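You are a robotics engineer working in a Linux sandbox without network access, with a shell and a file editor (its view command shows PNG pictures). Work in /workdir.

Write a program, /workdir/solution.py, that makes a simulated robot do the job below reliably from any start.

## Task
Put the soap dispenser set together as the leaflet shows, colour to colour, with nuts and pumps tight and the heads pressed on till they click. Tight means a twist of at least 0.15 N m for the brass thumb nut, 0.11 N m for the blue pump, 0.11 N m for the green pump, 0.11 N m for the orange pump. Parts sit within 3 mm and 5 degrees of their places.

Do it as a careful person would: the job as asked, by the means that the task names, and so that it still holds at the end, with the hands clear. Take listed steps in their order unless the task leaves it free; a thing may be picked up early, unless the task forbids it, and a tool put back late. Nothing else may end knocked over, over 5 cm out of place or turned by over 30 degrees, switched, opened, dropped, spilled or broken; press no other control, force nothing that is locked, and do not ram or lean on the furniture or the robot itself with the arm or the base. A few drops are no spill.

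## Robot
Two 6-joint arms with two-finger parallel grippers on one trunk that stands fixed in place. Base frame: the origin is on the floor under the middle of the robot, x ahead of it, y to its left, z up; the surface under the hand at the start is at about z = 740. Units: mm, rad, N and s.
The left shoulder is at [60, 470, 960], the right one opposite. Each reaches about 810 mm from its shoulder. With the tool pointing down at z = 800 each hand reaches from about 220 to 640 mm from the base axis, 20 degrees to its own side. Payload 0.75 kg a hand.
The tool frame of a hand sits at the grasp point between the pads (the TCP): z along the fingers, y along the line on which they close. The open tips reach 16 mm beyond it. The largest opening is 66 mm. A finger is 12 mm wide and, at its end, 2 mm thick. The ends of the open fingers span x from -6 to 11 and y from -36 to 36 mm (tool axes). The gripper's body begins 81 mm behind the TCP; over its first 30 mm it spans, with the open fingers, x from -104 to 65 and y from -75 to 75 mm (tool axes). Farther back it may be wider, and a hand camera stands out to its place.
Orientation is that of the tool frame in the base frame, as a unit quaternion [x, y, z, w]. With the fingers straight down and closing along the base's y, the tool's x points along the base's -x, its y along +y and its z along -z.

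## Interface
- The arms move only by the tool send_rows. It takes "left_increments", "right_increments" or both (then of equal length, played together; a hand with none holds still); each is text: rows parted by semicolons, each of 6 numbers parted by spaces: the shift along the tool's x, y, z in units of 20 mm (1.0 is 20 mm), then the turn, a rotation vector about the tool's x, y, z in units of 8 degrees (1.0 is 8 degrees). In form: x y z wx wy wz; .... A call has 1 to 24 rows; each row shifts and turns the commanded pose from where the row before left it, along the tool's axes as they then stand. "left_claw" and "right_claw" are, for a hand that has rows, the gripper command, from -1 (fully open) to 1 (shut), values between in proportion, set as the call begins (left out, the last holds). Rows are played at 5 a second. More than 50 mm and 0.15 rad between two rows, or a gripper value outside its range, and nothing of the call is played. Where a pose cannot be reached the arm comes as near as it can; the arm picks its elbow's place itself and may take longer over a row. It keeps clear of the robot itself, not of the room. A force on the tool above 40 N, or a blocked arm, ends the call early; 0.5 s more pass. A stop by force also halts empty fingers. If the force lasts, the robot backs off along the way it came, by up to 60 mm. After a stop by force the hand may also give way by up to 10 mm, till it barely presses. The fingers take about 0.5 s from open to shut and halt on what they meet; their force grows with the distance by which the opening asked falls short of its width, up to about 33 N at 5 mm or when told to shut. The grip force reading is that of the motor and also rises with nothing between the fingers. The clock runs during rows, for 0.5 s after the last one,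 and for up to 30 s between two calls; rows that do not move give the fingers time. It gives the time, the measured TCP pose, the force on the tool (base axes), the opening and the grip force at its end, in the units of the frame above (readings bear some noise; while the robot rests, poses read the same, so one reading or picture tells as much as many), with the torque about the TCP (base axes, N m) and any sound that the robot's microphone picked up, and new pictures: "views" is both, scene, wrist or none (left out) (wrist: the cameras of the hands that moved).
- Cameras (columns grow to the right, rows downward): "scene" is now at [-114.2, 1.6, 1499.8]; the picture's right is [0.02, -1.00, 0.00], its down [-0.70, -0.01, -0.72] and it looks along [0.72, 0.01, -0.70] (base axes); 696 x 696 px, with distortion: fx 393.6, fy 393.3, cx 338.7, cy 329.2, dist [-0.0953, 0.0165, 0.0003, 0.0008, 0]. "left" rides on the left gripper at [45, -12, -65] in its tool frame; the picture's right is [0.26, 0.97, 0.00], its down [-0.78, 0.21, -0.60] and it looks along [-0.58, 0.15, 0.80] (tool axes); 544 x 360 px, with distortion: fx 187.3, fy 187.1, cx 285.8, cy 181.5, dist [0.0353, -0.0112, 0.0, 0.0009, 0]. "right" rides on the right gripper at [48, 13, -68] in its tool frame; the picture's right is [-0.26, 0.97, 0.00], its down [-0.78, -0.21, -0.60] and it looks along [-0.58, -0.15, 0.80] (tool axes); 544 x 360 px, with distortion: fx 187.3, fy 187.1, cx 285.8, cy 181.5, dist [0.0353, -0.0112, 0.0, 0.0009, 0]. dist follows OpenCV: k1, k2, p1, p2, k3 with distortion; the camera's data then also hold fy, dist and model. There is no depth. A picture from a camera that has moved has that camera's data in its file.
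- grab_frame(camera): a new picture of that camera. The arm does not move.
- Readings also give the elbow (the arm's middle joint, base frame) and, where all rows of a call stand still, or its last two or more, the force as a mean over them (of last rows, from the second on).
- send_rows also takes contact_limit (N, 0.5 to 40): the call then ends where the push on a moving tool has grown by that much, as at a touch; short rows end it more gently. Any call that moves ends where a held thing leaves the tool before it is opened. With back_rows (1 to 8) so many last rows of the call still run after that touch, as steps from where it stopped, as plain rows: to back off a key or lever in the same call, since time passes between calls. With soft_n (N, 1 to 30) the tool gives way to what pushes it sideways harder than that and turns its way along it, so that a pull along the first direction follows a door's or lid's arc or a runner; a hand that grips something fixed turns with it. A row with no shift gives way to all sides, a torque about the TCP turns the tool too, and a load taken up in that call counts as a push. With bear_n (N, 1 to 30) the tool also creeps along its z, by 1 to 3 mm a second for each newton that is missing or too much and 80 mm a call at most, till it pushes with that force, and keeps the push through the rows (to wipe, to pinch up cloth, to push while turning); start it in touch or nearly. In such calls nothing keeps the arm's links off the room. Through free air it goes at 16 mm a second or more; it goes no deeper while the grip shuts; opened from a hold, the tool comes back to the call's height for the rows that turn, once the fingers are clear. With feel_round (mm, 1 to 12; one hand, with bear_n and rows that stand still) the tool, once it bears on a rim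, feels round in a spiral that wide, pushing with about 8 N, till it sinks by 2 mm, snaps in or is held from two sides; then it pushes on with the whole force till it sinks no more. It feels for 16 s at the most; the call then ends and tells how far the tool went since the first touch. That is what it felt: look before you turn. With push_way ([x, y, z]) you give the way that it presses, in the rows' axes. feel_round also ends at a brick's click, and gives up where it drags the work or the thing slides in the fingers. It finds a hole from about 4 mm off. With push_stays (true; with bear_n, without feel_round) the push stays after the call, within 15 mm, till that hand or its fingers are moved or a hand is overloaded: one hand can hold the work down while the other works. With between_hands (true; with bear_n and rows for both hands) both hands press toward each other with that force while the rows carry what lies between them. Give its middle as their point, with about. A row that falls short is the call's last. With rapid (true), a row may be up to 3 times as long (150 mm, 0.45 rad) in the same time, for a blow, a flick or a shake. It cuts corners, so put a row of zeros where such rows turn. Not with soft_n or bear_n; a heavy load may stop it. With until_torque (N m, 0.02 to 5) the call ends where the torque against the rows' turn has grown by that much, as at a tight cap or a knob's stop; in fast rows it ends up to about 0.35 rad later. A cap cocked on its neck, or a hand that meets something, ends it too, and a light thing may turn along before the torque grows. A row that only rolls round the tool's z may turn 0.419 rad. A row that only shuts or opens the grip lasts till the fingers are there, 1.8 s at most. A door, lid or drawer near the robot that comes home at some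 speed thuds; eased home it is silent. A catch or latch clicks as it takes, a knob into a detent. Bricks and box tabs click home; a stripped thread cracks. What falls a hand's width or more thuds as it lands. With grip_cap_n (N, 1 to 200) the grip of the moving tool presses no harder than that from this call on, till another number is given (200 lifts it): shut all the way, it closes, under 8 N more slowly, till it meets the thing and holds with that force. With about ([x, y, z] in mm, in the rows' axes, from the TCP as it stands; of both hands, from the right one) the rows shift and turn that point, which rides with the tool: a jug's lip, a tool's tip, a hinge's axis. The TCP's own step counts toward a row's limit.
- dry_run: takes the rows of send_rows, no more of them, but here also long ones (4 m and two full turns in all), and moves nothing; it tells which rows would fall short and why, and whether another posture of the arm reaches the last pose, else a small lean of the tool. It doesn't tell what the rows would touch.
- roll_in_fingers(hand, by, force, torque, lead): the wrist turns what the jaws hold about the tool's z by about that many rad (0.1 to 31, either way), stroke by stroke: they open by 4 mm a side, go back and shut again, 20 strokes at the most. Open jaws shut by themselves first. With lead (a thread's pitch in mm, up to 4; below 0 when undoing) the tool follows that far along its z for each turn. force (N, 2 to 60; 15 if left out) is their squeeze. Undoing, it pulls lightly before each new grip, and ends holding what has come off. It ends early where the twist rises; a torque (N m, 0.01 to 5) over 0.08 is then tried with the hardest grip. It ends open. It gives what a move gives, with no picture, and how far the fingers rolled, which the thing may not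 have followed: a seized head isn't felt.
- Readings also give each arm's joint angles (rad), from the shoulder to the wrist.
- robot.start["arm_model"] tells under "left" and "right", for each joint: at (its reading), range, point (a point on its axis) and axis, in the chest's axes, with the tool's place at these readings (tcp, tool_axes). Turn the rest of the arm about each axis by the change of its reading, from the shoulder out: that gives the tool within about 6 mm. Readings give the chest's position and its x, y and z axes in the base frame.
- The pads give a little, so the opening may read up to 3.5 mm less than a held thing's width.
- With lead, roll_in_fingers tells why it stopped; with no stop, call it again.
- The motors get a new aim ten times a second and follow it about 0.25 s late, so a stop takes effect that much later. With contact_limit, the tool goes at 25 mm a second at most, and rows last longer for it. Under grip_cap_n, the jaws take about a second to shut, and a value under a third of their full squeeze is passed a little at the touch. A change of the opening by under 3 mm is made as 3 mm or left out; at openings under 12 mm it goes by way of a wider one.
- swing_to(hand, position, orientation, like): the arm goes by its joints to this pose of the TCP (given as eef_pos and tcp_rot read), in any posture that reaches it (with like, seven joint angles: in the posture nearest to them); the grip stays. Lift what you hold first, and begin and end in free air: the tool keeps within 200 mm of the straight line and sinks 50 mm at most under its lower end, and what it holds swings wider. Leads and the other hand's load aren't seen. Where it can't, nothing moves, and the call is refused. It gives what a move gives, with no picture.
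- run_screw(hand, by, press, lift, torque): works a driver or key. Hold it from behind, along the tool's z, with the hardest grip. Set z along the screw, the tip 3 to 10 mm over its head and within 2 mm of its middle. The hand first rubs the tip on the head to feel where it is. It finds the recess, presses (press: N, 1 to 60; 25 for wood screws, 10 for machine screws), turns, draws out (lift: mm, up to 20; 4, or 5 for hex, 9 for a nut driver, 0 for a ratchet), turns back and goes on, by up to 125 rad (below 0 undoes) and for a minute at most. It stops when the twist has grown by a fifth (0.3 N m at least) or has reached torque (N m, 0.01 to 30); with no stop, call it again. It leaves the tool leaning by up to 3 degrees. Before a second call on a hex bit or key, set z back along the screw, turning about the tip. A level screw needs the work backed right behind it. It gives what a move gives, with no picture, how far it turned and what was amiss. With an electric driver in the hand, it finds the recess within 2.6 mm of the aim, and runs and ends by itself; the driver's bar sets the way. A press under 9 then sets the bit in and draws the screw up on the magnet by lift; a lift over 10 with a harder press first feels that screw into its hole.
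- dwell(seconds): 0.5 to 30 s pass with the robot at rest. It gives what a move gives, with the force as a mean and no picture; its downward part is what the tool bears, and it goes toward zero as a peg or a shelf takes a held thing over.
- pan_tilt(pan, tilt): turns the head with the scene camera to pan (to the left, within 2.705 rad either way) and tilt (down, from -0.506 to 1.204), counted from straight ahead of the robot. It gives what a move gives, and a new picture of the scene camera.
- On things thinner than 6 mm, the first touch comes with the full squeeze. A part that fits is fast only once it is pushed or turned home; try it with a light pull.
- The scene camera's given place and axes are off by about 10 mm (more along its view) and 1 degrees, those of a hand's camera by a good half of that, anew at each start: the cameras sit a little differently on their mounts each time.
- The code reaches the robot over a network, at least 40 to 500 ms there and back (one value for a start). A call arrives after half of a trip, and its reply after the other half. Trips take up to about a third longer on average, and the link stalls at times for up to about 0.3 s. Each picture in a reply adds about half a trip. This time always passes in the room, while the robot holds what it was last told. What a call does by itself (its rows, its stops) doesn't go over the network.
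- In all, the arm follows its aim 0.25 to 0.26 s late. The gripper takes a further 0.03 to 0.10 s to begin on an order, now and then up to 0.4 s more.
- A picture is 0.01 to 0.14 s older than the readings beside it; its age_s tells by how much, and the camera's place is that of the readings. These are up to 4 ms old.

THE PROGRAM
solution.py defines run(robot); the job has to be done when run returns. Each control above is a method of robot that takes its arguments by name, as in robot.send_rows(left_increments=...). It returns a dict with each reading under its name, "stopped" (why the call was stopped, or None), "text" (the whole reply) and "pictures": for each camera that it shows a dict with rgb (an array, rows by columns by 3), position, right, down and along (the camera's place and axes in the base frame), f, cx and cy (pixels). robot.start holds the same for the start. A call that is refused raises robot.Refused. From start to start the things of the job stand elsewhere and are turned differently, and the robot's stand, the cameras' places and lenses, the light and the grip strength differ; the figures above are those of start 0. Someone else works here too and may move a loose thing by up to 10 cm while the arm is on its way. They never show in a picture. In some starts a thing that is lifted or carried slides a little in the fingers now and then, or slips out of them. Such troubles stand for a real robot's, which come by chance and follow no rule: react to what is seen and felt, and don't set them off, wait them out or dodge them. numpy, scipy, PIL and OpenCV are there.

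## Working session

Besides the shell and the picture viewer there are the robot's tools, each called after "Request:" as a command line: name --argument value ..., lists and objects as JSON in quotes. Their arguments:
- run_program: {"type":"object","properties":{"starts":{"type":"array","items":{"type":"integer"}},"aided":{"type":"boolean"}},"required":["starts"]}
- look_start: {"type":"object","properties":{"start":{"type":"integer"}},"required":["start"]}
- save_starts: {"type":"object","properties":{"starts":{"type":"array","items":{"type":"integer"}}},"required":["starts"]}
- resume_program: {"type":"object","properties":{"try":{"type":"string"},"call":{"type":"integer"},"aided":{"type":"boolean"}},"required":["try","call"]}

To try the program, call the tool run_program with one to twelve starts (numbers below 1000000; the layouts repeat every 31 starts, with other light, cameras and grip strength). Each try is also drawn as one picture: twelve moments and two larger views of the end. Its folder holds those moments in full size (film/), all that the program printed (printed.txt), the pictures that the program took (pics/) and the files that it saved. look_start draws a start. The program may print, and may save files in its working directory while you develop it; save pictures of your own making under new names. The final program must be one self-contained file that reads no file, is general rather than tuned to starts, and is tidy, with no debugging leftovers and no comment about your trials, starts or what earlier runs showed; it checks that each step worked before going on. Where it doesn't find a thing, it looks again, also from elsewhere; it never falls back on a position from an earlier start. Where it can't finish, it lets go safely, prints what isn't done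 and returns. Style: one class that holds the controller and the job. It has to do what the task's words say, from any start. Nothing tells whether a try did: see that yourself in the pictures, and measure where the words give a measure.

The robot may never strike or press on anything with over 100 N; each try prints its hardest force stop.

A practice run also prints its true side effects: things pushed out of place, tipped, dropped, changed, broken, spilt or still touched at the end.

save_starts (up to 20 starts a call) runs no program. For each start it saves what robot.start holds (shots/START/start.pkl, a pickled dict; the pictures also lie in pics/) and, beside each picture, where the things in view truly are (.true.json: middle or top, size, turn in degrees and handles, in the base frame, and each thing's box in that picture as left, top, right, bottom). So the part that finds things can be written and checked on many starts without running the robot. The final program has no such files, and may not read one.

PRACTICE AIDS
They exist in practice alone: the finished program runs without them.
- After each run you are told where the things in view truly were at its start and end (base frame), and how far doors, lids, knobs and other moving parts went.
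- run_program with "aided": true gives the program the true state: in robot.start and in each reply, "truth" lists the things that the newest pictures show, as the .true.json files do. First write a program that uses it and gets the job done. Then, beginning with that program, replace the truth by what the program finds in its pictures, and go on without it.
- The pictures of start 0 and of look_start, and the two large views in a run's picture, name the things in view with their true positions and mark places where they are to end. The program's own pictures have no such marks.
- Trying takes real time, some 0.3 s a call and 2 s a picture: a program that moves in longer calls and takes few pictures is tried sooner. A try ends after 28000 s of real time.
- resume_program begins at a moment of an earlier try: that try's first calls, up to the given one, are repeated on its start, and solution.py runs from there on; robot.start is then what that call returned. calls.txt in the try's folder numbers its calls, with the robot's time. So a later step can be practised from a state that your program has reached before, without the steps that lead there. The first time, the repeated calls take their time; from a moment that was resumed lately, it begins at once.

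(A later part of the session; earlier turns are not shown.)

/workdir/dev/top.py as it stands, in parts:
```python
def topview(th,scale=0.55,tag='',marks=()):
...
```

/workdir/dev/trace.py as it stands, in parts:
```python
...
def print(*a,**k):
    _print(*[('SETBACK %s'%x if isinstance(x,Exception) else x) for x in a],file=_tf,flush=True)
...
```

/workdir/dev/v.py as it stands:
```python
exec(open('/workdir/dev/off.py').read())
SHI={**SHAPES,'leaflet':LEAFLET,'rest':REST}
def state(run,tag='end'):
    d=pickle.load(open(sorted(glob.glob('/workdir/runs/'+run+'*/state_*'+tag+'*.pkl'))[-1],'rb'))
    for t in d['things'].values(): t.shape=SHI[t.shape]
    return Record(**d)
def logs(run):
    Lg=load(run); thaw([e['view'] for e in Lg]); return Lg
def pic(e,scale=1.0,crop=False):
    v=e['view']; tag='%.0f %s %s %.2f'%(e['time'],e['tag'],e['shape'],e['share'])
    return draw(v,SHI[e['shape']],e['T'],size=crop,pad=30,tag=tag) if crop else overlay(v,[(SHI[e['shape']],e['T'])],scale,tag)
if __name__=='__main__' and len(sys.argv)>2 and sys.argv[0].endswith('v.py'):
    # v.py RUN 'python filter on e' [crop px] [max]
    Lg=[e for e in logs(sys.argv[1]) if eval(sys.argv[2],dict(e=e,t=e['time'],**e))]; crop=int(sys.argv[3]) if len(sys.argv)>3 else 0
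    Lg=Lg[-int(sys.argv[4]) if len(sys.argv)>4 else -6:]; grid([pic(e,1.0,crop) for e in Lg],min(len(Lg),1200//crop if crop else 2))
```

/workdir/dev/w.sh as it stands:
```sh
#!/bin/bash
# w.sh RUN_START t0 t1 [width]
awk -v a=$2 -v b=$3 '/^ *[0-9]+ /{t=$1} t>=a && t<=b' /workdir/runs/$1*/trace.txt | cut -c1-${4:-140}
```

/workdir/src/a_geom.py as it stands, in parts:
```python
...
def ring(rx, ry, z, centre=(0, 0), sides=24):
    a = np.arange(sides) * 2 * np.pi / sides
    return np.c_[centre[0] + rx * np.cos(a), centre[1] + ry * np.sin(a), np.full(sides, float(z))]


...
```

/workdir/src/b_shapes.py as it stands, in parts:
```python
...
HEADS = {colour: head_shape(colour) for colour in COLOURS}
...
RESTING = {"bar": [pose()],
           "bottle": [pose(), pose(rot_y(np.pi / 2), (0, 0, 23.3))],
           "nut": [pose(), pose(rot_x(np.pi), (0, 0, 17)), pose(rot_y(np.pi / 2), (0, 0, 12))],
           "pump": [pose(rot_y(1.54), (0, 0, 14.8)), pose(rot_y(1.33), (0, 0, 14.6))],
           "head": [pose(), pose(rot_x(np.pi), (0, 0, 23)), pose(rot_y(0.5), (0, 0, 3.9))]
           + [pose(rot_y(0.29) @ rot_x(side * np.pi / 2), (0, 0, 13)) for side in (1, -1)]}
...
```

View /workdir/v/m.png

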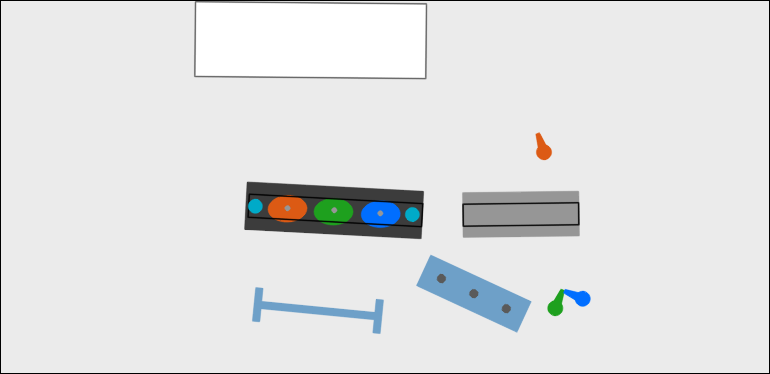

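```bash
cd /workdir && dev/w.sh 061_start105 2094 2175 | head -20; cat > /tmp/q.py <<'EOF'
exec(open('/workdir/dev/v.py').read().split("if __name__")[0])
sh=HEADS['blue']; P=np.vstack([ring(8,8,0,sides=180),ring(13,13,13,sides=180),ring(13,13,21.3,sides=180),ring(11.2,11.2,23,sides=180),sh.pieces[2].corners])
H=ConvexHull(P); 
for com in [(2,0,15),(3,0,14),(3,0,16),(2,0,13)]:
  com=np.array(com,float); print('com',com)
  seen=[]
  for eq,s in zip(H.equations,H.simplices):
    A=P[s]; n=eq[:3]; p=com-(n@com+eq[3])*n
    w=np.linalg.lstsq(np.vstack([A.T,np.ones(3)]),np.r_[p,1],rcond=None)[0]
    if w.min()>-0.02 and all(n@m<0.995 for m in seen):
        seen.append(n); print('  down',n,'h %.1f'%-eq[3],'lean %.0f'%np.degrees(np.arccos(-n[2])),w)
for T in RESTING['head']: print(-T[2,:3],T[2,3])
s=state('061_start105','02402'); print(s.things['blue head'].T, s.things['stand'].T[:3,3])
cv2.imwrite('/workdir/v/m.png',topview(s.things))
EOF
python /tmp/q.py; grep -hoE "head .*l[0-9]+/[0-9]+$" runs/05*/trace.txt runs/061*/trace.txt | grep -E "found|0\.[5-9]" | grep -oE "l[0-9]+/[0-9]+$" | awk -F/ '$2>12{print int($2/4)*4}' | sort -n | uniq -c | tr '\n' ';'
```

```text
2094   refit stand 0.74/0.0 d [ 0.2 -0.2 -0.7] err [-4.6 -5.8 -0.9] l0/0
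2094   refit orange pump 0.86/-0.3 d [1.1 0.7 0.7] err [-5.6 -4.5 -1.5] l1/0
2094   found orange pump [-6.  -4.6 -2.2] l0/0
2094 DONE orange pump [-1.  -0.1 87. ] yaw 65.0 tilt 0 stand [463.0, 99.0] -92.0 bottle 82.0 real 2273
2094 REACH_FOR blue head right c7 w26 tilt0 e1.15
2105  refit blue head 0.86/-0.2 d [ 0.6  0.1 -0.4] err [-7.9 -5.2  1.5] l0/0
2107  refit blue head 0.90/-0.1 d [ 0.3 -0.1 -0.8] err [-7.6 -5.3  0.7] l0/0
2107  refit pump holder 0.00/0.0 d [0. 0. 0.] err [-8.9 -7.3 -1.5] l0/0
2112 grip 0.84/0.2 gap 24.5 d [-0.5 -0.4  0.7] [-1. -0. -0.] err [-7.8 -5.6 -1. ] l2/0
2114 grip 0.84/-0.2 gap 24.5 d [ 0.  -0.2  0.2] [-0. -0. -0.] err [-7.5 -5.1 -0. ] l2/0
2114 LAY_DOWN right right c6 w26 tilt29 e1.13
2125  grip 0.85/0.1 gap 24.5 d [-0.4  0.1  0.3] [-0. -0. -0.] err [-4.6 -4.3 -2.8] l29/30
2133  SEARCH blue head
2173   found blue head [-4.6 -5.9  0.7] l90/72
2173 MAKE_WAY blue head
2173  DRAG stand left c4 w13 tilt80 e1.50
2173   REACH_FOR stand left c4 w13 tilt80 e1.50
com [ 2.  0. 15.]
  down [ 0.48 -0.   -0.88] h 3.8 lean 29 [0.03 0.94 0.03]
  down [ 0.29  0.89 -0.36] h 7.5 lean 69 [0.75 0.19 0.06]
  down [ 0.47  0.14 -0.87] h 3.9 lean 29 [0.8  0.13 0.07]
  down [ 0.47 -0.14 -0.87] h 3.9 lean 29 [0.8  0.13 0.07]
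  down [ 0.29 -0.89 -0.36] h 7.5 lean 69 [0.19 0.75 0.06]
  down [ 0.29  0.96 -0.  ] h 13.0 lean 90 [0.23 0.71 0.06]
  down [-0.93 -0.02 -0.36] h 7.5 lean 69 [0.25 0.37 0.37]
  down [1. 0. 0.] h 35.5 lean 90 [-0.   0.5  0.5]
  down [-1.   -0.05 -0.  ] h 13.0 lean 90 [0.24 0.49 0.27]
  down [ 0.29 -0.96 -0.  ] h 13.0 lean 90 [0.23 0.71 0.06]
  down [-1.    0.05  0.  ] h 13.0 lean 90 [0.27 0.49 0.24]
  down [ 0. -0. -1.] h 0.0 lean 0 [0.38 0.45 0.17]
  down [-0.  0.  1.] h 23.0 lean 180 [0.43 0.56 0.01]
com [ 3.  0. 14.]
  down [ 0.48 -0.   -0.88] h 3.8 lean 29 [0.04 0.93 0.04]
  down [ 0.29  0.89 -0.36] h 7.5 lean 69 [0.66 0.26 0.09]
  down [ 0.46  0.25 -0.85] h 4.2 lean 31 [0.2  0.71 0.09]
  down [ 0.45 -0.27 -0.85] h 4.2 lean 32 [0.54 0.36 0.1 ]
  down [ 0.29 -0.89 -0.36] h 7.5 lean 69 [0.26 0.66 0.09]
  down [ 0.29  0.96 -0.  ] h 13.0 lean 90 [0.1  0.81 0.09]
  down [-0.93 -0.02 -0.36] h 7.5 lean 69 [0.35 0.34 0.32]
  down [-1.   -0.05 -0.  ] h 13.0 lean 90 [0.12 0.73 0.15]
  down [ 0.29 -0.96 -0.  ] h 13.0 lean 90 [0.1  0.81 0.09]
  down [-1.    0.05  0.  ] h 13.0 lean 90 [0.15 0.73 0.12]
  down [ 0. -0. -1.] h 0.0 lean 0 [0.32 0.33 0.35]
  down [-0.  0.  1.] h 23.0 lean 180 [0.39 0.31 0.31]
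com [ 3.  0. 16.]
  down [ 0.48 -0.   -0.88] h 3.8 lean 29 [0.05 0.9  0.05]
  down [ 0.29  0.89 -0.36] h 7.5 lean 69 [0.79 0.12 0.09]
  down [ 0.47  0.14 -0.87] h 3.9 lean 29 [0.67 0.22 0.11]
  down [ 0.47 -0.14 -0.87] h 3.9 lean 29 [0.67 0.22 0.11]
  down [ 0.29 -0.89 -0.36] h 7.5 lean 69 [0.12 0.79 0.09]
  down [ 0.29  0.96 -0.  ] h 13.0 lean 90 [0.34 0.57 0.09]
  down [-0.93 -0.02 -0.36] h 7.5 lean 69 [0.21 0.44 0.34]
  down [1. 0. 0.] h 35.5 lean 90 [0.15 0.35 0.5 ]
  down [-1.   -0.05 -0.  ] h 13.0 lean 90 [0.36 0.48 0.15]
  down [ 0.29 -0.96 -0.  ] h 13.0 lean 90 [0.34 0.57 0.09]
  down [-1.    0.05  0.  ] h 13.0 lean 90 [0.15 0.48 0.36]
  down [ 0. -0. -1.] h 0.0 lean 0 [0.32 0.33 0.35]
  down [-0.  0.  1.] h 23.0 lean 180 [0.39 0.31 0.31]
com [ 2.  0. 13.]
  down [ 0.48 -0.   -0.88] h 3.8 lean 29 [0.02 0.97 0.02]
  down [ 0.29  0.89 -0.36] h 7.5 lean 69 [0.61 0.33 0.06]
  down [ 0.45  0.32 -0.84] h 4.4 lean 33 [0.27 0.66 0.07]
  down [ 0.45 -0.29 -0.84] h 4.3 lean 33 [0.71 0.23 0.06]
  down [ 0.29 -0.89 -0.36] h 7.5 lean 69 [0.33 0.61 0.06]
  down [ 0.29  0.96 -0.  ] h 13.0 lean 90 [-0.01  0.95  0.06]
  down [-0.93 -0.02 -0.36] h 7.5 lean 69 [0.39 0.26 0.35]
  down [-1.   -0.05 -0.  ] h 13.0 lean 90 [0.   0.73 0.27]
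  down [ 0.29 -0.96 -0.  ] h 13.0 lean 90 [-0.01  0.95  0.06]
  down [-1.    0.05  0.  ] h 13.0 lean 90 [ 0.27  0.73 -0.  ]
  down [ 0. -0. -1.] h 0.0 lean 0 [0.38 0.45 0.17]
  down [-0.  0.  1.] h 23.0 lean 180 [0.43 0.56 0.01]
[-0. -0. -1.] 0.0
[-0. -0.  1.] 23.0
[ 0.48 -0.   -0.88] 3.9
[ 0.29 -0.96 -0.  ] 13.0
[ 0.29  0.96 -0.  ] 13.0
     52 28;     10 72;     17 88;     19 180;Traceback (most recent call last):
  File "/tmp/q.py", line 13, in <module>
    s=state('061_start105','02402'); print(s.things['blue head'].T, s.things['stand'].T[:3,3])
  File "<string>", line 4, in state
IndexError: list index out of range
```

View /workdir/v/m.png

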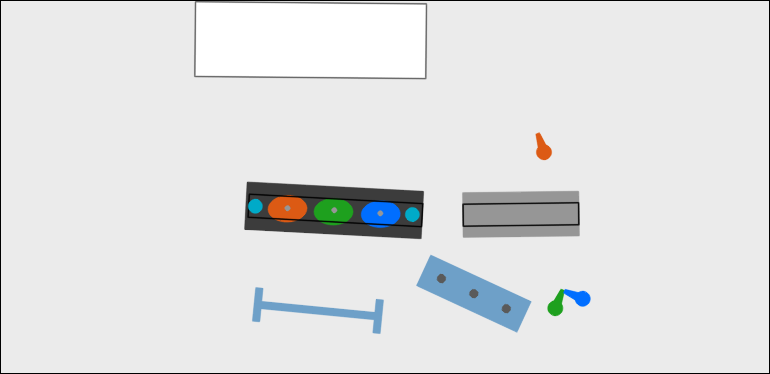

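```bash
cd /workdir && wc -l src/*
```

```text
   280 src/a_geom.py
   140 src/b_shapes.py
   295 src/c_vision.py
   151 src/c_wsearch.py
   396 src/d_plan.py
   268 src/e_motion.py
   202 src/f_survey.py
   446 src/g_handling.py
   222 src/h_job.py
     4 src/z_run.py
  2404 total
```

```bash
cd /workdir && cat src/a_geom* src/b_shapes*
```

```text
"""Puts the soap dispenser set together with two arms.

The hands first calibrate their joints and cameras on the stand and survey the
table. Every part is then found again from close by, gripped, measured in the
fingers and fitted, in the leaflet's order: bottles, neck bar, nuts, pumps and
heads. Each step is checked by sight or touch before the next one begins.

Lengths are in mm, angles in rad unless a name says degrees. A pose is a 4 x 4
matrix in the base frame.
"""
from collections import namedtuple
from contextlib import suppress
from functools import lru_cache
from types import SimpleNamespace as Record

import cv2
import numpy as np
from scipy.ndimage import map_coordinates
from scipy.spatial import ConvexHull
from scipy.spatial.transform import Rotation

# ---------------------------------------------------------------- geometry

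UP = np.array([0.0, 0.0, 1.0])


def rot_x(a):
    c, s = np.cos(a), np.sin(a)
    return np.array([[1, 0, 0], [0, c, -s], [0, s, c]])


def rot_y(a):
    c, s = np.cos(a), np.sin(a)
    return np.array([[c, 0, s], [0, 1, 0], [-s, 0, c]])


def rot_z(a):
    c, s = np.cos(a), np.sin(a)
    return np.array([[c, -s, 0], [s, c, 0], [0, 0, 1]])


def pose(rotation=None, position=(0, 0, 0)):
    T = np.eye(4)
    if rotation is not None:
        T[:3, :3] = rotation
    T[:3, 3] = position
    return T


def inverse(T):
    return pose(T[:3, :3].T, -T[:3, :3].T @ T[:3, 3])


def apply(T, points):
    return np.asarray(points, float) @ T[:3, :3].T + T[:3, 3]


def shifted(T, by):
    return pose(T[:3, :3], T[:3, 3] + by)


def to_pose(v):
    """The pose of a shift and a rotation vector."""
    return pose(cv2.Rodrigues(np.array(v[3:6], float))[0], v[:3])


def to_vector(T):
    return np.r_[T[:3, 3], Rotation.from_matrix(T[:3, :3]).as_rotvec()]


def nudged(T, v):
    """T shifted and turned about its own origin, both in base axes."""
    return pose(to_pose(v)[:3, :3] @ T[:3, :3], T[:3, 3] + v[:3])


def turned_about(T, point, angle):
    """T turned about the vertical through a point."""
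    return pose(rot_z(angle), point - rot_z(angle) @ point) @ T


def between(A, B, share):
    turn = to_vector(inverse(A) @ B)[3:] * share
    return pose(A[:3, :3] @ to_pose(np.r_[0, 0, 0, turn])[:3, :3],
                A[:3, 3] + share * (B[:3, 3] - A[:3, 3]))


def straight(A, B, step):
    """Poses from A (left out) to B, about a step apart."""
    move = to_vector(inverse(A) @ B)
    count = int(max(np.linalg.norm(move[:3]), 200 * np.linalg.norm(move[3:])) / step) + 1
    return [between(A, B, k / count) for k in range(1, count + 1)]


def unit(v):
    return v / (np.linalg.norm(v, axis=-1, keepdims=True) + 1e-12)


def wrap(angle, period=2 * np.pi):
    return (angle + period / 2) % period - period / 2


def heading(T):
    return np.arctan2(T[1, 0], T[0, 0])


def lean(T):
    """Degrees between a pose's z axis and the vertical."""
    return np.degrees(np.arccos(np.clip(T[2, 2], -1, 1)))


def tool_axes(azimuth, tilt, roll=0.0):
    """A tool that points down, tilted toward an azimuth and rolled about its z."""
    return rot_z(azimuth) @ rot_y(np.pi - tilt) @ rot_z(roll)


# -------------------------------------------------------------- kinematics

HANDS = ("left", "right")
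OTHER = {"left": "right", "right": "left"}
MIRROR = {"left": -1.0, "right": 1.0}
SHOULDER = {"left": np.array([60.0, 470, 960]), "right": np.array([60.0, -470, 960])}
UPPER_ARM = np.array([60.0, 0, 300])
FOREARM, HAND_LENGTH = 300.0, 199.7
JOINT_LOW = np.array([-3.0, -1.7, 0.36, -2.95, -1.75, -2.97])
JOINT_HIGH = np.array([3.0, 1.17, 2.9, 2.95, 2.1, 2.97])
JOINT_SPARE = np.array([0, 0.04, 0.08, 0.04, 0.05, 0.04])


def links(hand, q):
    """Axes of the arm's links, with the elbow's and the wrist's place."""
    s = MIRROR[hand]
    waist = rot_z(s * q[0])
    upper = waist @ rot_y(q[1])
    fore = upper @ rot_y(q[2])
    rolled = fore @ rot_z(s * q[3])
    bent = rolled @ rot_y(q[4])
    elbow = SHOULDER[hand] + upper @ UPPER_ARM
    return (upper, fore, rolled, bent, bent @ rot_z(s * q[5])), elbow, elbow + FOREARM * fore[:, 2]


def forward(hand, q):
    axes, _, wrist = links(hand, q)
    return pose(axes[4], wrist + HAND_LENGTH * axes[4][:, 2])


def joint_lines(hand, q):
    """A point on each joint's axis, and its direction."""
    (upper, fore, rolled, bent, _), elbow, wrist = links(hand, q)
    s = MIRROR[hand]
    return (np.array([SHOULDER[hand], SHOULDER[hand], elbow, wrist, wrist, wrist]),
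            np.array([s * UP, upper[:, 1], upper[:, 1], s * fore[:, 2], rolled[:, 1], s * bent[:, 2]]))


def jacobian(hand, q, point):
    places, axes = joint_lines(hand, q)
    return np.vstack([np.cross(axes, point - places).T, axes.T])


def gravity_torque(hand, q):
    """N m that the arm's own weight puts on each joint."""
    (upper, fore, _, bent, tool), elbow, wrist = links(hand, q)
    places, axes = joint_lines(hand, q)
    torque = np.zeros(6)
    for joints, mass, centre in ((2, 0.79, SHOULDER[hand] + upper @ [21, 0, 206]),
                                 (3, 0.32, elbow + 106 * fore[:, 2]),
                                 (4, 0.41, elbow + 251 * fore[:, 2]),
                                 (5, 0.12, wrist + 47 * bent[:, 2]),
                                 (6, 0.60, wrist + tool @ [-22, 0, 120])):
        arm = centre - places[:joints]
        torque[:joints] += 0.00981 * mass * (axes[:joints, 1] * arm[:, 0] - axes[:joints, 0] * arm[:, 1])
    return torque


def postures(hand, poses, low=JOINT_LOW, high=JOINT_HIGH):
    """Joint angles for many tool poses, shaped (pose, wrist flip, joint); NaN where out of reach."""
    s, upper = MIRROR[hand], np.linalg.norm(UPPER_ARM)
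    R = poses[:, :3, :3]
    wrist = poses[:, :3, 3] - HAND_LENGTH * R[:, :, 2] - SHOULDER[hand]
    azimuth = np.arctan2(wrist[:, 1], wrist[:, 0])
    cosine = ((wrist ** 2).sum(1) - upper ** 2 - FOREARM ** 2) / (2 * upper * FOREARM)
    bend = np.arccos(np.clip(cosine, -1, 1))
    pitch = (np.arctan2(np.hypot(wrist[:, 0], wrist[:, 1]), wrist[:, 2])
             - np.arctan2(FOREARM * np.sin(bend), upper + FOREARM * np.cos(bend)))
    kink = np.arctan2(UPPER_ARM[0], UPPER_ARM[2])
    ca, sa, cp, sp = np.cos(azimuth), np.sin(azimuth), np.cos(pitch + bend), np.sin(pitch + bend)
    M = np.array([[ca * cp, sa * cp, -sp], [-sa, ca, 0 * sa], [ca * sp, sa * sp, cp]]).transpose(2, 0, 1) @ R
    q = np.stack([np.stack([s * azimuth, pitch - kink, bend + kink,
                            s * np.arctan2(f * M[:, 1, 2], f * M[:, 0, 2]),
                            f * np.arccos(np.clip(M[:, 2, 2], -1, 1)),
                            s * np.arctan2(f * M[:, 2, 1], -f * M[:, 2, 0])], 1) for f in (1, -1)], 1)
    q[((q < low) | (q > high)).any(2)] = np.nan
    return q


def joint_path(hand, poses, q, spare=0.0):
    """Joint angles that follow poses from q on without a jump; None where the arm can't."""
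    path = []
    low, high = np.minimum(JOINT_LOW - spare, q - 0.005), np.maximum(JOINT_HIGH + spare, q + 0.005)
    for options in postures(hand, np.array(poses), low, high):
        jumps = np.nan_to_num(np.abs(options - q).max(1), nan=9)
        if jumps.min() > 0.6:
            return None
        q = options[jumps.argmin()]
        path.append(q)
    return path


# ------------------------------------------------------------ convex pieces

def convex(points, colour):
    """A convex piece: corners, face planes, and edges with the faces on either side."""
    points = np.asarray(points, float)
    hull = ConvexHull(points)
    face, k = np.nonzero(hull.neighbors > np.arange(len(hull.neighbors))[:, None])
    near, far = hull.equations[face], hull.equations[hull.neighbors[face, k]]
    sharp = (near[:, :3] * far[:, :3]).sum(1) < 0.99999
    corners = points[hull.vertices]
    centre = (corners.min(0) + corners.max(0)) / 2
    return Record(corners=corners, colour=colour, planes=np.unique(hull.equations.round(5), axis=0),
                  start=points[hull.simplices[face, (k + 1) % 3]][sharp],
                  end=points[hull.simplices[face, (k + 2) % 3]][sharp],
                  near=near[sharp], far=far[sharp], centre=centre, half=corners.max(0) - centre, round=False,
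                  radius=np.linalg.norm(corners - centre, axis=1).max())


def box(x, y, z, colour):
    return convex([(a, b, c) for a in x for b in y for c in z], colour)


def ring(rx, ry, z, centre=(0, 0), sides=24):
    a = np.arange(sides) * 2 * np.pi / sides
    return np.c_[centre[0] + rx * np.cos(a), centre[1] + ry * np.sin(a), np.full(sides, float(z))]


def lathe(profile, colour, centre=(0, 0), sides=24):
    """A piece about the z axis from rows of (z, radius) or (z, x radius, y radius)."""
    grow = 2 / (1 + np.cos(np.pi / sides))
    piece = convex(np.vstack([ring(grow * row[1], grow * row[-1], row[0], centre, sides)
                              for row in profile]), colour)
    piece.round = True
    return piece


def along_edges(start, end, spacing):
    """Points along line segments, with the number of the segment that each lies on."""
    length = np.linalg.norm(end - start, axis=1)
    reach = np.r_[0, np.cumsum(length)]
    at = np.arange(spacing / 2, reach[-1], spacing)
    index = np.searchsorted(reach, at) - 1
    share = (at - reach[index]) / length[index]
    return start[index] + share[:, None] * (end - start)[index], index


def distance_to(piece, points):
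    """About how far points lie outside a piece; a round one counts as the cylinder that holds it."""
    off = np.abs(points - piece.centre)
    if piece.round:
        squeeze = piece.half[0] / piece.half[1]
        beyond = np.stack([np.hypot(off[:, 0], off[:, 1] * squeeze) - piece.half[0], off[:, 2] - piece.half[2]])
    else:
        beyond = (off - piece.half).T
    distance = np.sqrt((np.maximum(beyond, 0) ** 2).sum(0)) + np.minimum(beyond.max(0), 0)
    if not piece.round and np.abs(piece.planes[:, :3]).max(1).min() < 0.999:
        distance = np.maximum(distance, (points @ piece.planes[:, :3].T + piece.planes[:, 3]).max(1))
    return distance


def pierces(piece, eye, points, limit=1.0, margin=0.0):
    """Which rays from the eye to the points meet the piece before that share of their length."""
    rays = points - eye
    hit = np.zeros(len(points), bool)
    near = np.linalg.norm(np.cross(unit(rays), piece.centre - eye), axis=1) < piece.radius + abs(margin)
    if near.any():
        slope = rays[near] @ piece.planes[:, :3].T + 1e-12
        t = (margin - piece.planes[:, :3] @ eye - piece.planes[:, 3]) / slope
        enter, leave = np.where(slope < 0, t, 0).max(1), np.where(slope > 0, t, np.inf).min(1)
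        hit[near] = (enter < leave) & (enter < limit)
    return hit


# ------------------------------------------------------ the set and the hand

TABLE = 740.0
COLOURS = ("blue", "green", "orange")
WELLS = {"blue": 85.0, "green": 0.0, "orange": -85.0}
POSTS = (143.0, -143.0)
WELL_FLOOR, POST_TOP, STUD_TOP = 10.0, 107.0, 125.5


def shape(kind, colour, pieces, holes=(), blank=None):
    corners = np.vstack([piece.corners for piece in pieces])
    coloured = [piece for piece in pieces if piece.colour == colour]
    middle = np.average([piece.centre for piece in coloured], 0, [piece.half.prod() for piece in coloured])
    return Record(kind=kind, colour=colour, pieces=pieces, holes=holes, blank=blank, corners=corners,
                  low=corners.min(0), high=corners.max(0), coloured=coloured, middle=middle)


def bottle_shape(colour):
    return shape("bottle", colour, [
        lathe([(0, 23, 33.7), (5, 23.3, 34.6), (56, 23.3, 34.6), (64, 22.6, 32), (72, 21.2, 28.4)], colour, sides=32),
        lathe([(72, 21.2, 28.4), (79, 19.1, 24.3), (86, 16.4, 19.3)], colour, sides=32),
        lathe([(86, 16.4, 19.3), (96, 11.2, 11.2)], colour, sides=32),
        lathe([(96, 11), (120, 11)], colour)], blank=box((-25, 25), (-22, 22), (12, 52), None))


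def pump_shape(colour):
    return shape("pump", colour, [
        lathe([(0, 15), (18, 15)], colour), lathe([(18, 7.5), (26, 7.5)], colour, sides=16),
        lathe([(26, 4), (38, 4)], "plain", sides=16), lathe([(-30, 2), (-18.6, 6), (0, 6)], "plain", sides=16),
        lathe([(-98, 2), (-30, 2)], "plain", sides=12)])


def head_shape(colour):
    spout = [(x, side * half, z) for x, half in ((8, 7.3), (35.5, 3)) for side in (1, -1) for z in (15, 21.5)]
    return shape("head", colour, [lathe([(13, 13), (21.3, 13), (23, 11.2)], colour),
                                  lathe([(0, 8), (13, 8)], colour, sides=16), convex(spout, colour)])


BOTTLES = {colour: bottle_shape(colour) for colour in COLOURS}
PUMPS = {colour: pump_shape(colour) for colour in COLOURS}
HEADS = {colour: head_shape(colour) for colour in COLOURS}
NUT = shape("nut", "brass", [lathe([(6, 12), (17, 12)], "brass"), lathe([(0, 7.6), (6, 7.6)], "brass", sides=16)],
            [(0, 0, 17, 2.9), (0, 0, 0, 2.9)])
STAND = shape("stand", "dark", [box((-42.5, 42.5), (-160, 160), (0, 30), "dark")]
              + [lathe([(30, 6.5), (POST_TOP, 6.5)], "plain", (0, y), 16) for y in POSTS]
              + [lathe([(POST_TOP, 3), (STUD_TOP, 3)], "plain", (0, y), 12) for y in POSTS])
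BAR = shape("bar", "plain", [box((-21, 21), (-158, 158), (0, 6), "plain")],
            [(0, y, 6, 13) for y in WELLS.values()] + [(0, y, 6, 3.5) for y in POSTS])
REST = shape("rest", "wood", [box((-30, 30), (y - 6, y + 6), (0, 16), "wood") for y in (110, -110)]
             + [box((-6, 6), (-104, 104), (0, 4), "wood")])
PEG_BOARD = shape("peg board", "wood", [box((-30, 30), (-100, 100), (0, 12), "wood")]
                  + [lathe([(12, 7), (24, 3)], None, (0, y), 8) for y in (-65, 0, 65)])
HOLDER = shape("holder", "plain", [box((-20, 20), (-105, 105), (105, 108), "plain"),
                                   box((-40, 40), (-105, 105), (0, 4), "plain")]
               + [box((-20, 20), (y - 2, y + 2), (4, 105), "plain") for y in (103, -103)],
               [(0, y, 108, 7) for y in (-70, 0, 70)])
LEAFLET = shape("leaflet", "white", [convex([(x + dx, y, z) for x, z in ((0, 0), (134, 265)) for dx in (0, 2)
                                             for y in (-210, 210)], "white")])

SHAPES = {"stand": STAND, "neck bar": BAR, "peg board": PEG_BOARD, "pump holder": HOLDER,
          **{f"{colour} bottle": BOTTLES[colour] for colour in COLOURS}, "left nut": NUT, "right nut": NUT,
          **{f"{colour} pump": PUMPS[colour] for colour in COLOURS},
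          **{f"{colour} head": HEADS[colour] for colour in COLOURS}}
SEATS = {"neck bar": (0, POST_TOP), "left nut": (POSTS[0], 119.5), "right nut": (POSTS[1], 119.5),
         **{f"{colour} {kind}": (WELLS[colour], z) for colour in COLOURS
            for kind, z in (("bottle", WELL_FLOOR), ("pump", 120.0), ("head", 150.5))}}
RESTING = {"bar": [pose()],
           "bottle": [pose(), pose(rot_y(np.pi / 2), (0, 0, 23.3))],
           "nut": [pose(), pose(rot_x(np.pi), (0, 0, 17)), pose(rot_y(np.pi / 2), (0, 0, 12))],
           "pump": [pose(rot_y(1.54), (0, 0, 14.8)), pose(rot_y(1.33), (0, 0, 14.6))],
           "head": [pose(), pose(rot_x(np.pi), (0, 0, 23)), pose(rot_y(0.5), (0, 0, 3.9))]
           + [pose(rot_y(0.29) @ rot_x(side * np.pi / 2), (0, 0, 13)) for side in (1, -1)]}

PAD = np.array([3.0, 0.0, 10.0])
OPEN = 66.0
MOUNTS = {"left": to_pose([47.8, -12.2, -67.4, -0.544, -0.419, 1.263]),
          "right": to_pose([47.8, 12.7, -68.7, -0.448, -0.583, 1.760])}


@lru_cache(maxsize=None)
def stand_with(*names):
    """The stand with parts in their seats, as one shape."""
    return shape("stand", "dark", STAND.pieces + [convex(piece.corners + (0, *SEATS[name]), piece.colour)
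                                                  for name in names for piece in SHAPES[name].pieces])


def finger_ends(gap):
    """The tapering ends of the fingers, as the hand's camera sees them."""
    corners = [(x, y, z) for z, xs, ys in ((16.85, (-2.2, 7.6), (0.2, 1.45)), (-30, (-17.1, 17.9), (3.8, 20.6)))
               for x in xs for y in ys]
    return shape("fingers", "dark", [convex([(x, side * (gap / 2 + y), z) for x, y, z in corners], "dark")
                                     for side in (1, -1)])


def finger_roots(gap):
    """The rest of the fingers, up to the rounded knuckles below the camera."""
    profiles = (((-22, -29), (20, -29), (27, -45), (-26, -45)),
                ((-26, -45), (27, -45), (34, -52), (35, -57), (32, -64), (-26, -64)))
    return [convex([(x - back, side * (gap / 2 + y), z) for x, z in profile for y, back in ((4.5, 0), (12, 0), (30, 7))], None)
            for profile in profiles for side in (1, -1)]


def filled(x, y, z, radius):
    """Balls (x, y, z, radius) that fill a box."""
    axes = [np.linspace(low + radius, high - radius, max(2, int(np.ceil((high - low) / (1.4 * radius)))))
            if high - low > 2 * radius else [(low + high) / 2] for low, high in (x, y, z)]
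    return [(a, b, c, 1.15 * radius) for a in axes[0] for b in axes[1] for c in axes[2]]


@lru_cache(maxsize=None)
def hand_balls(gap):
    """The gripper as balls in the tool frame."""
    balls = (filled((-38, 32), (-78, 78), (-101, -72), 14.5) + filled((44, 68), (-26, 26), (-94, -68), 12)
             + filled((-118, -40), (-26, 26), (-141, -90), 18) + filled((-42, 42), (-36, 36), (-150, -100), 24)
             + [(0, 0, -175, 36), (0, 0, -205, 36)])
    finger = filled((-28, 32), (4, 32), (-72, -34), 14)
    for z in (15.2, 12, 8.5, 4.5, 0, -5, -11, -18, -26):
        share = (16.5 - z) / 46.5
        radius = max(1.4, 0.8 + 8.5 * share)
        low, high = -2.4 - 15 * share + radius, 7.8 + 11 * share - radius
        finger += [(x, 3.6 * share + radius, z, radius) for x in np.linspace(low, high, 3)]
    return np.array(balls + [(x, side * (gap / 2 + y), z, r) for side in (1, -1) for x, y, z, r in finger])


def part_balls(model):
    """A part as balls in its own frame."""
    balls = []
    for piece in model.pieces:
        radius = max(piece.half.min(), 3.0)
        apart = max(radius, piece.half.max() / 11)
        spans = [np.linspace(-1, 1, int(np.ceil(2 * (half - radius) / apart)) + 1) * (half - radius)
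                 if half > radius + 0.5 else [0.0] for half in piece.half]
        grid = np.array([(x, y, z) for x in spans[0] for y in spans[1] for z in spans[2]])
        if piece.round and len(spans[0]) > 1:
            size = np.abs(grid[:, :2]).max(0)
            grid[:, :2] /= np.maximum(np.linalg.norm(grid[:, :2] / size, axis=1), 1)[:, None]
        balls += [(*(piece.centre + point), radius) for point in grid]
    return np.array(balls)
```

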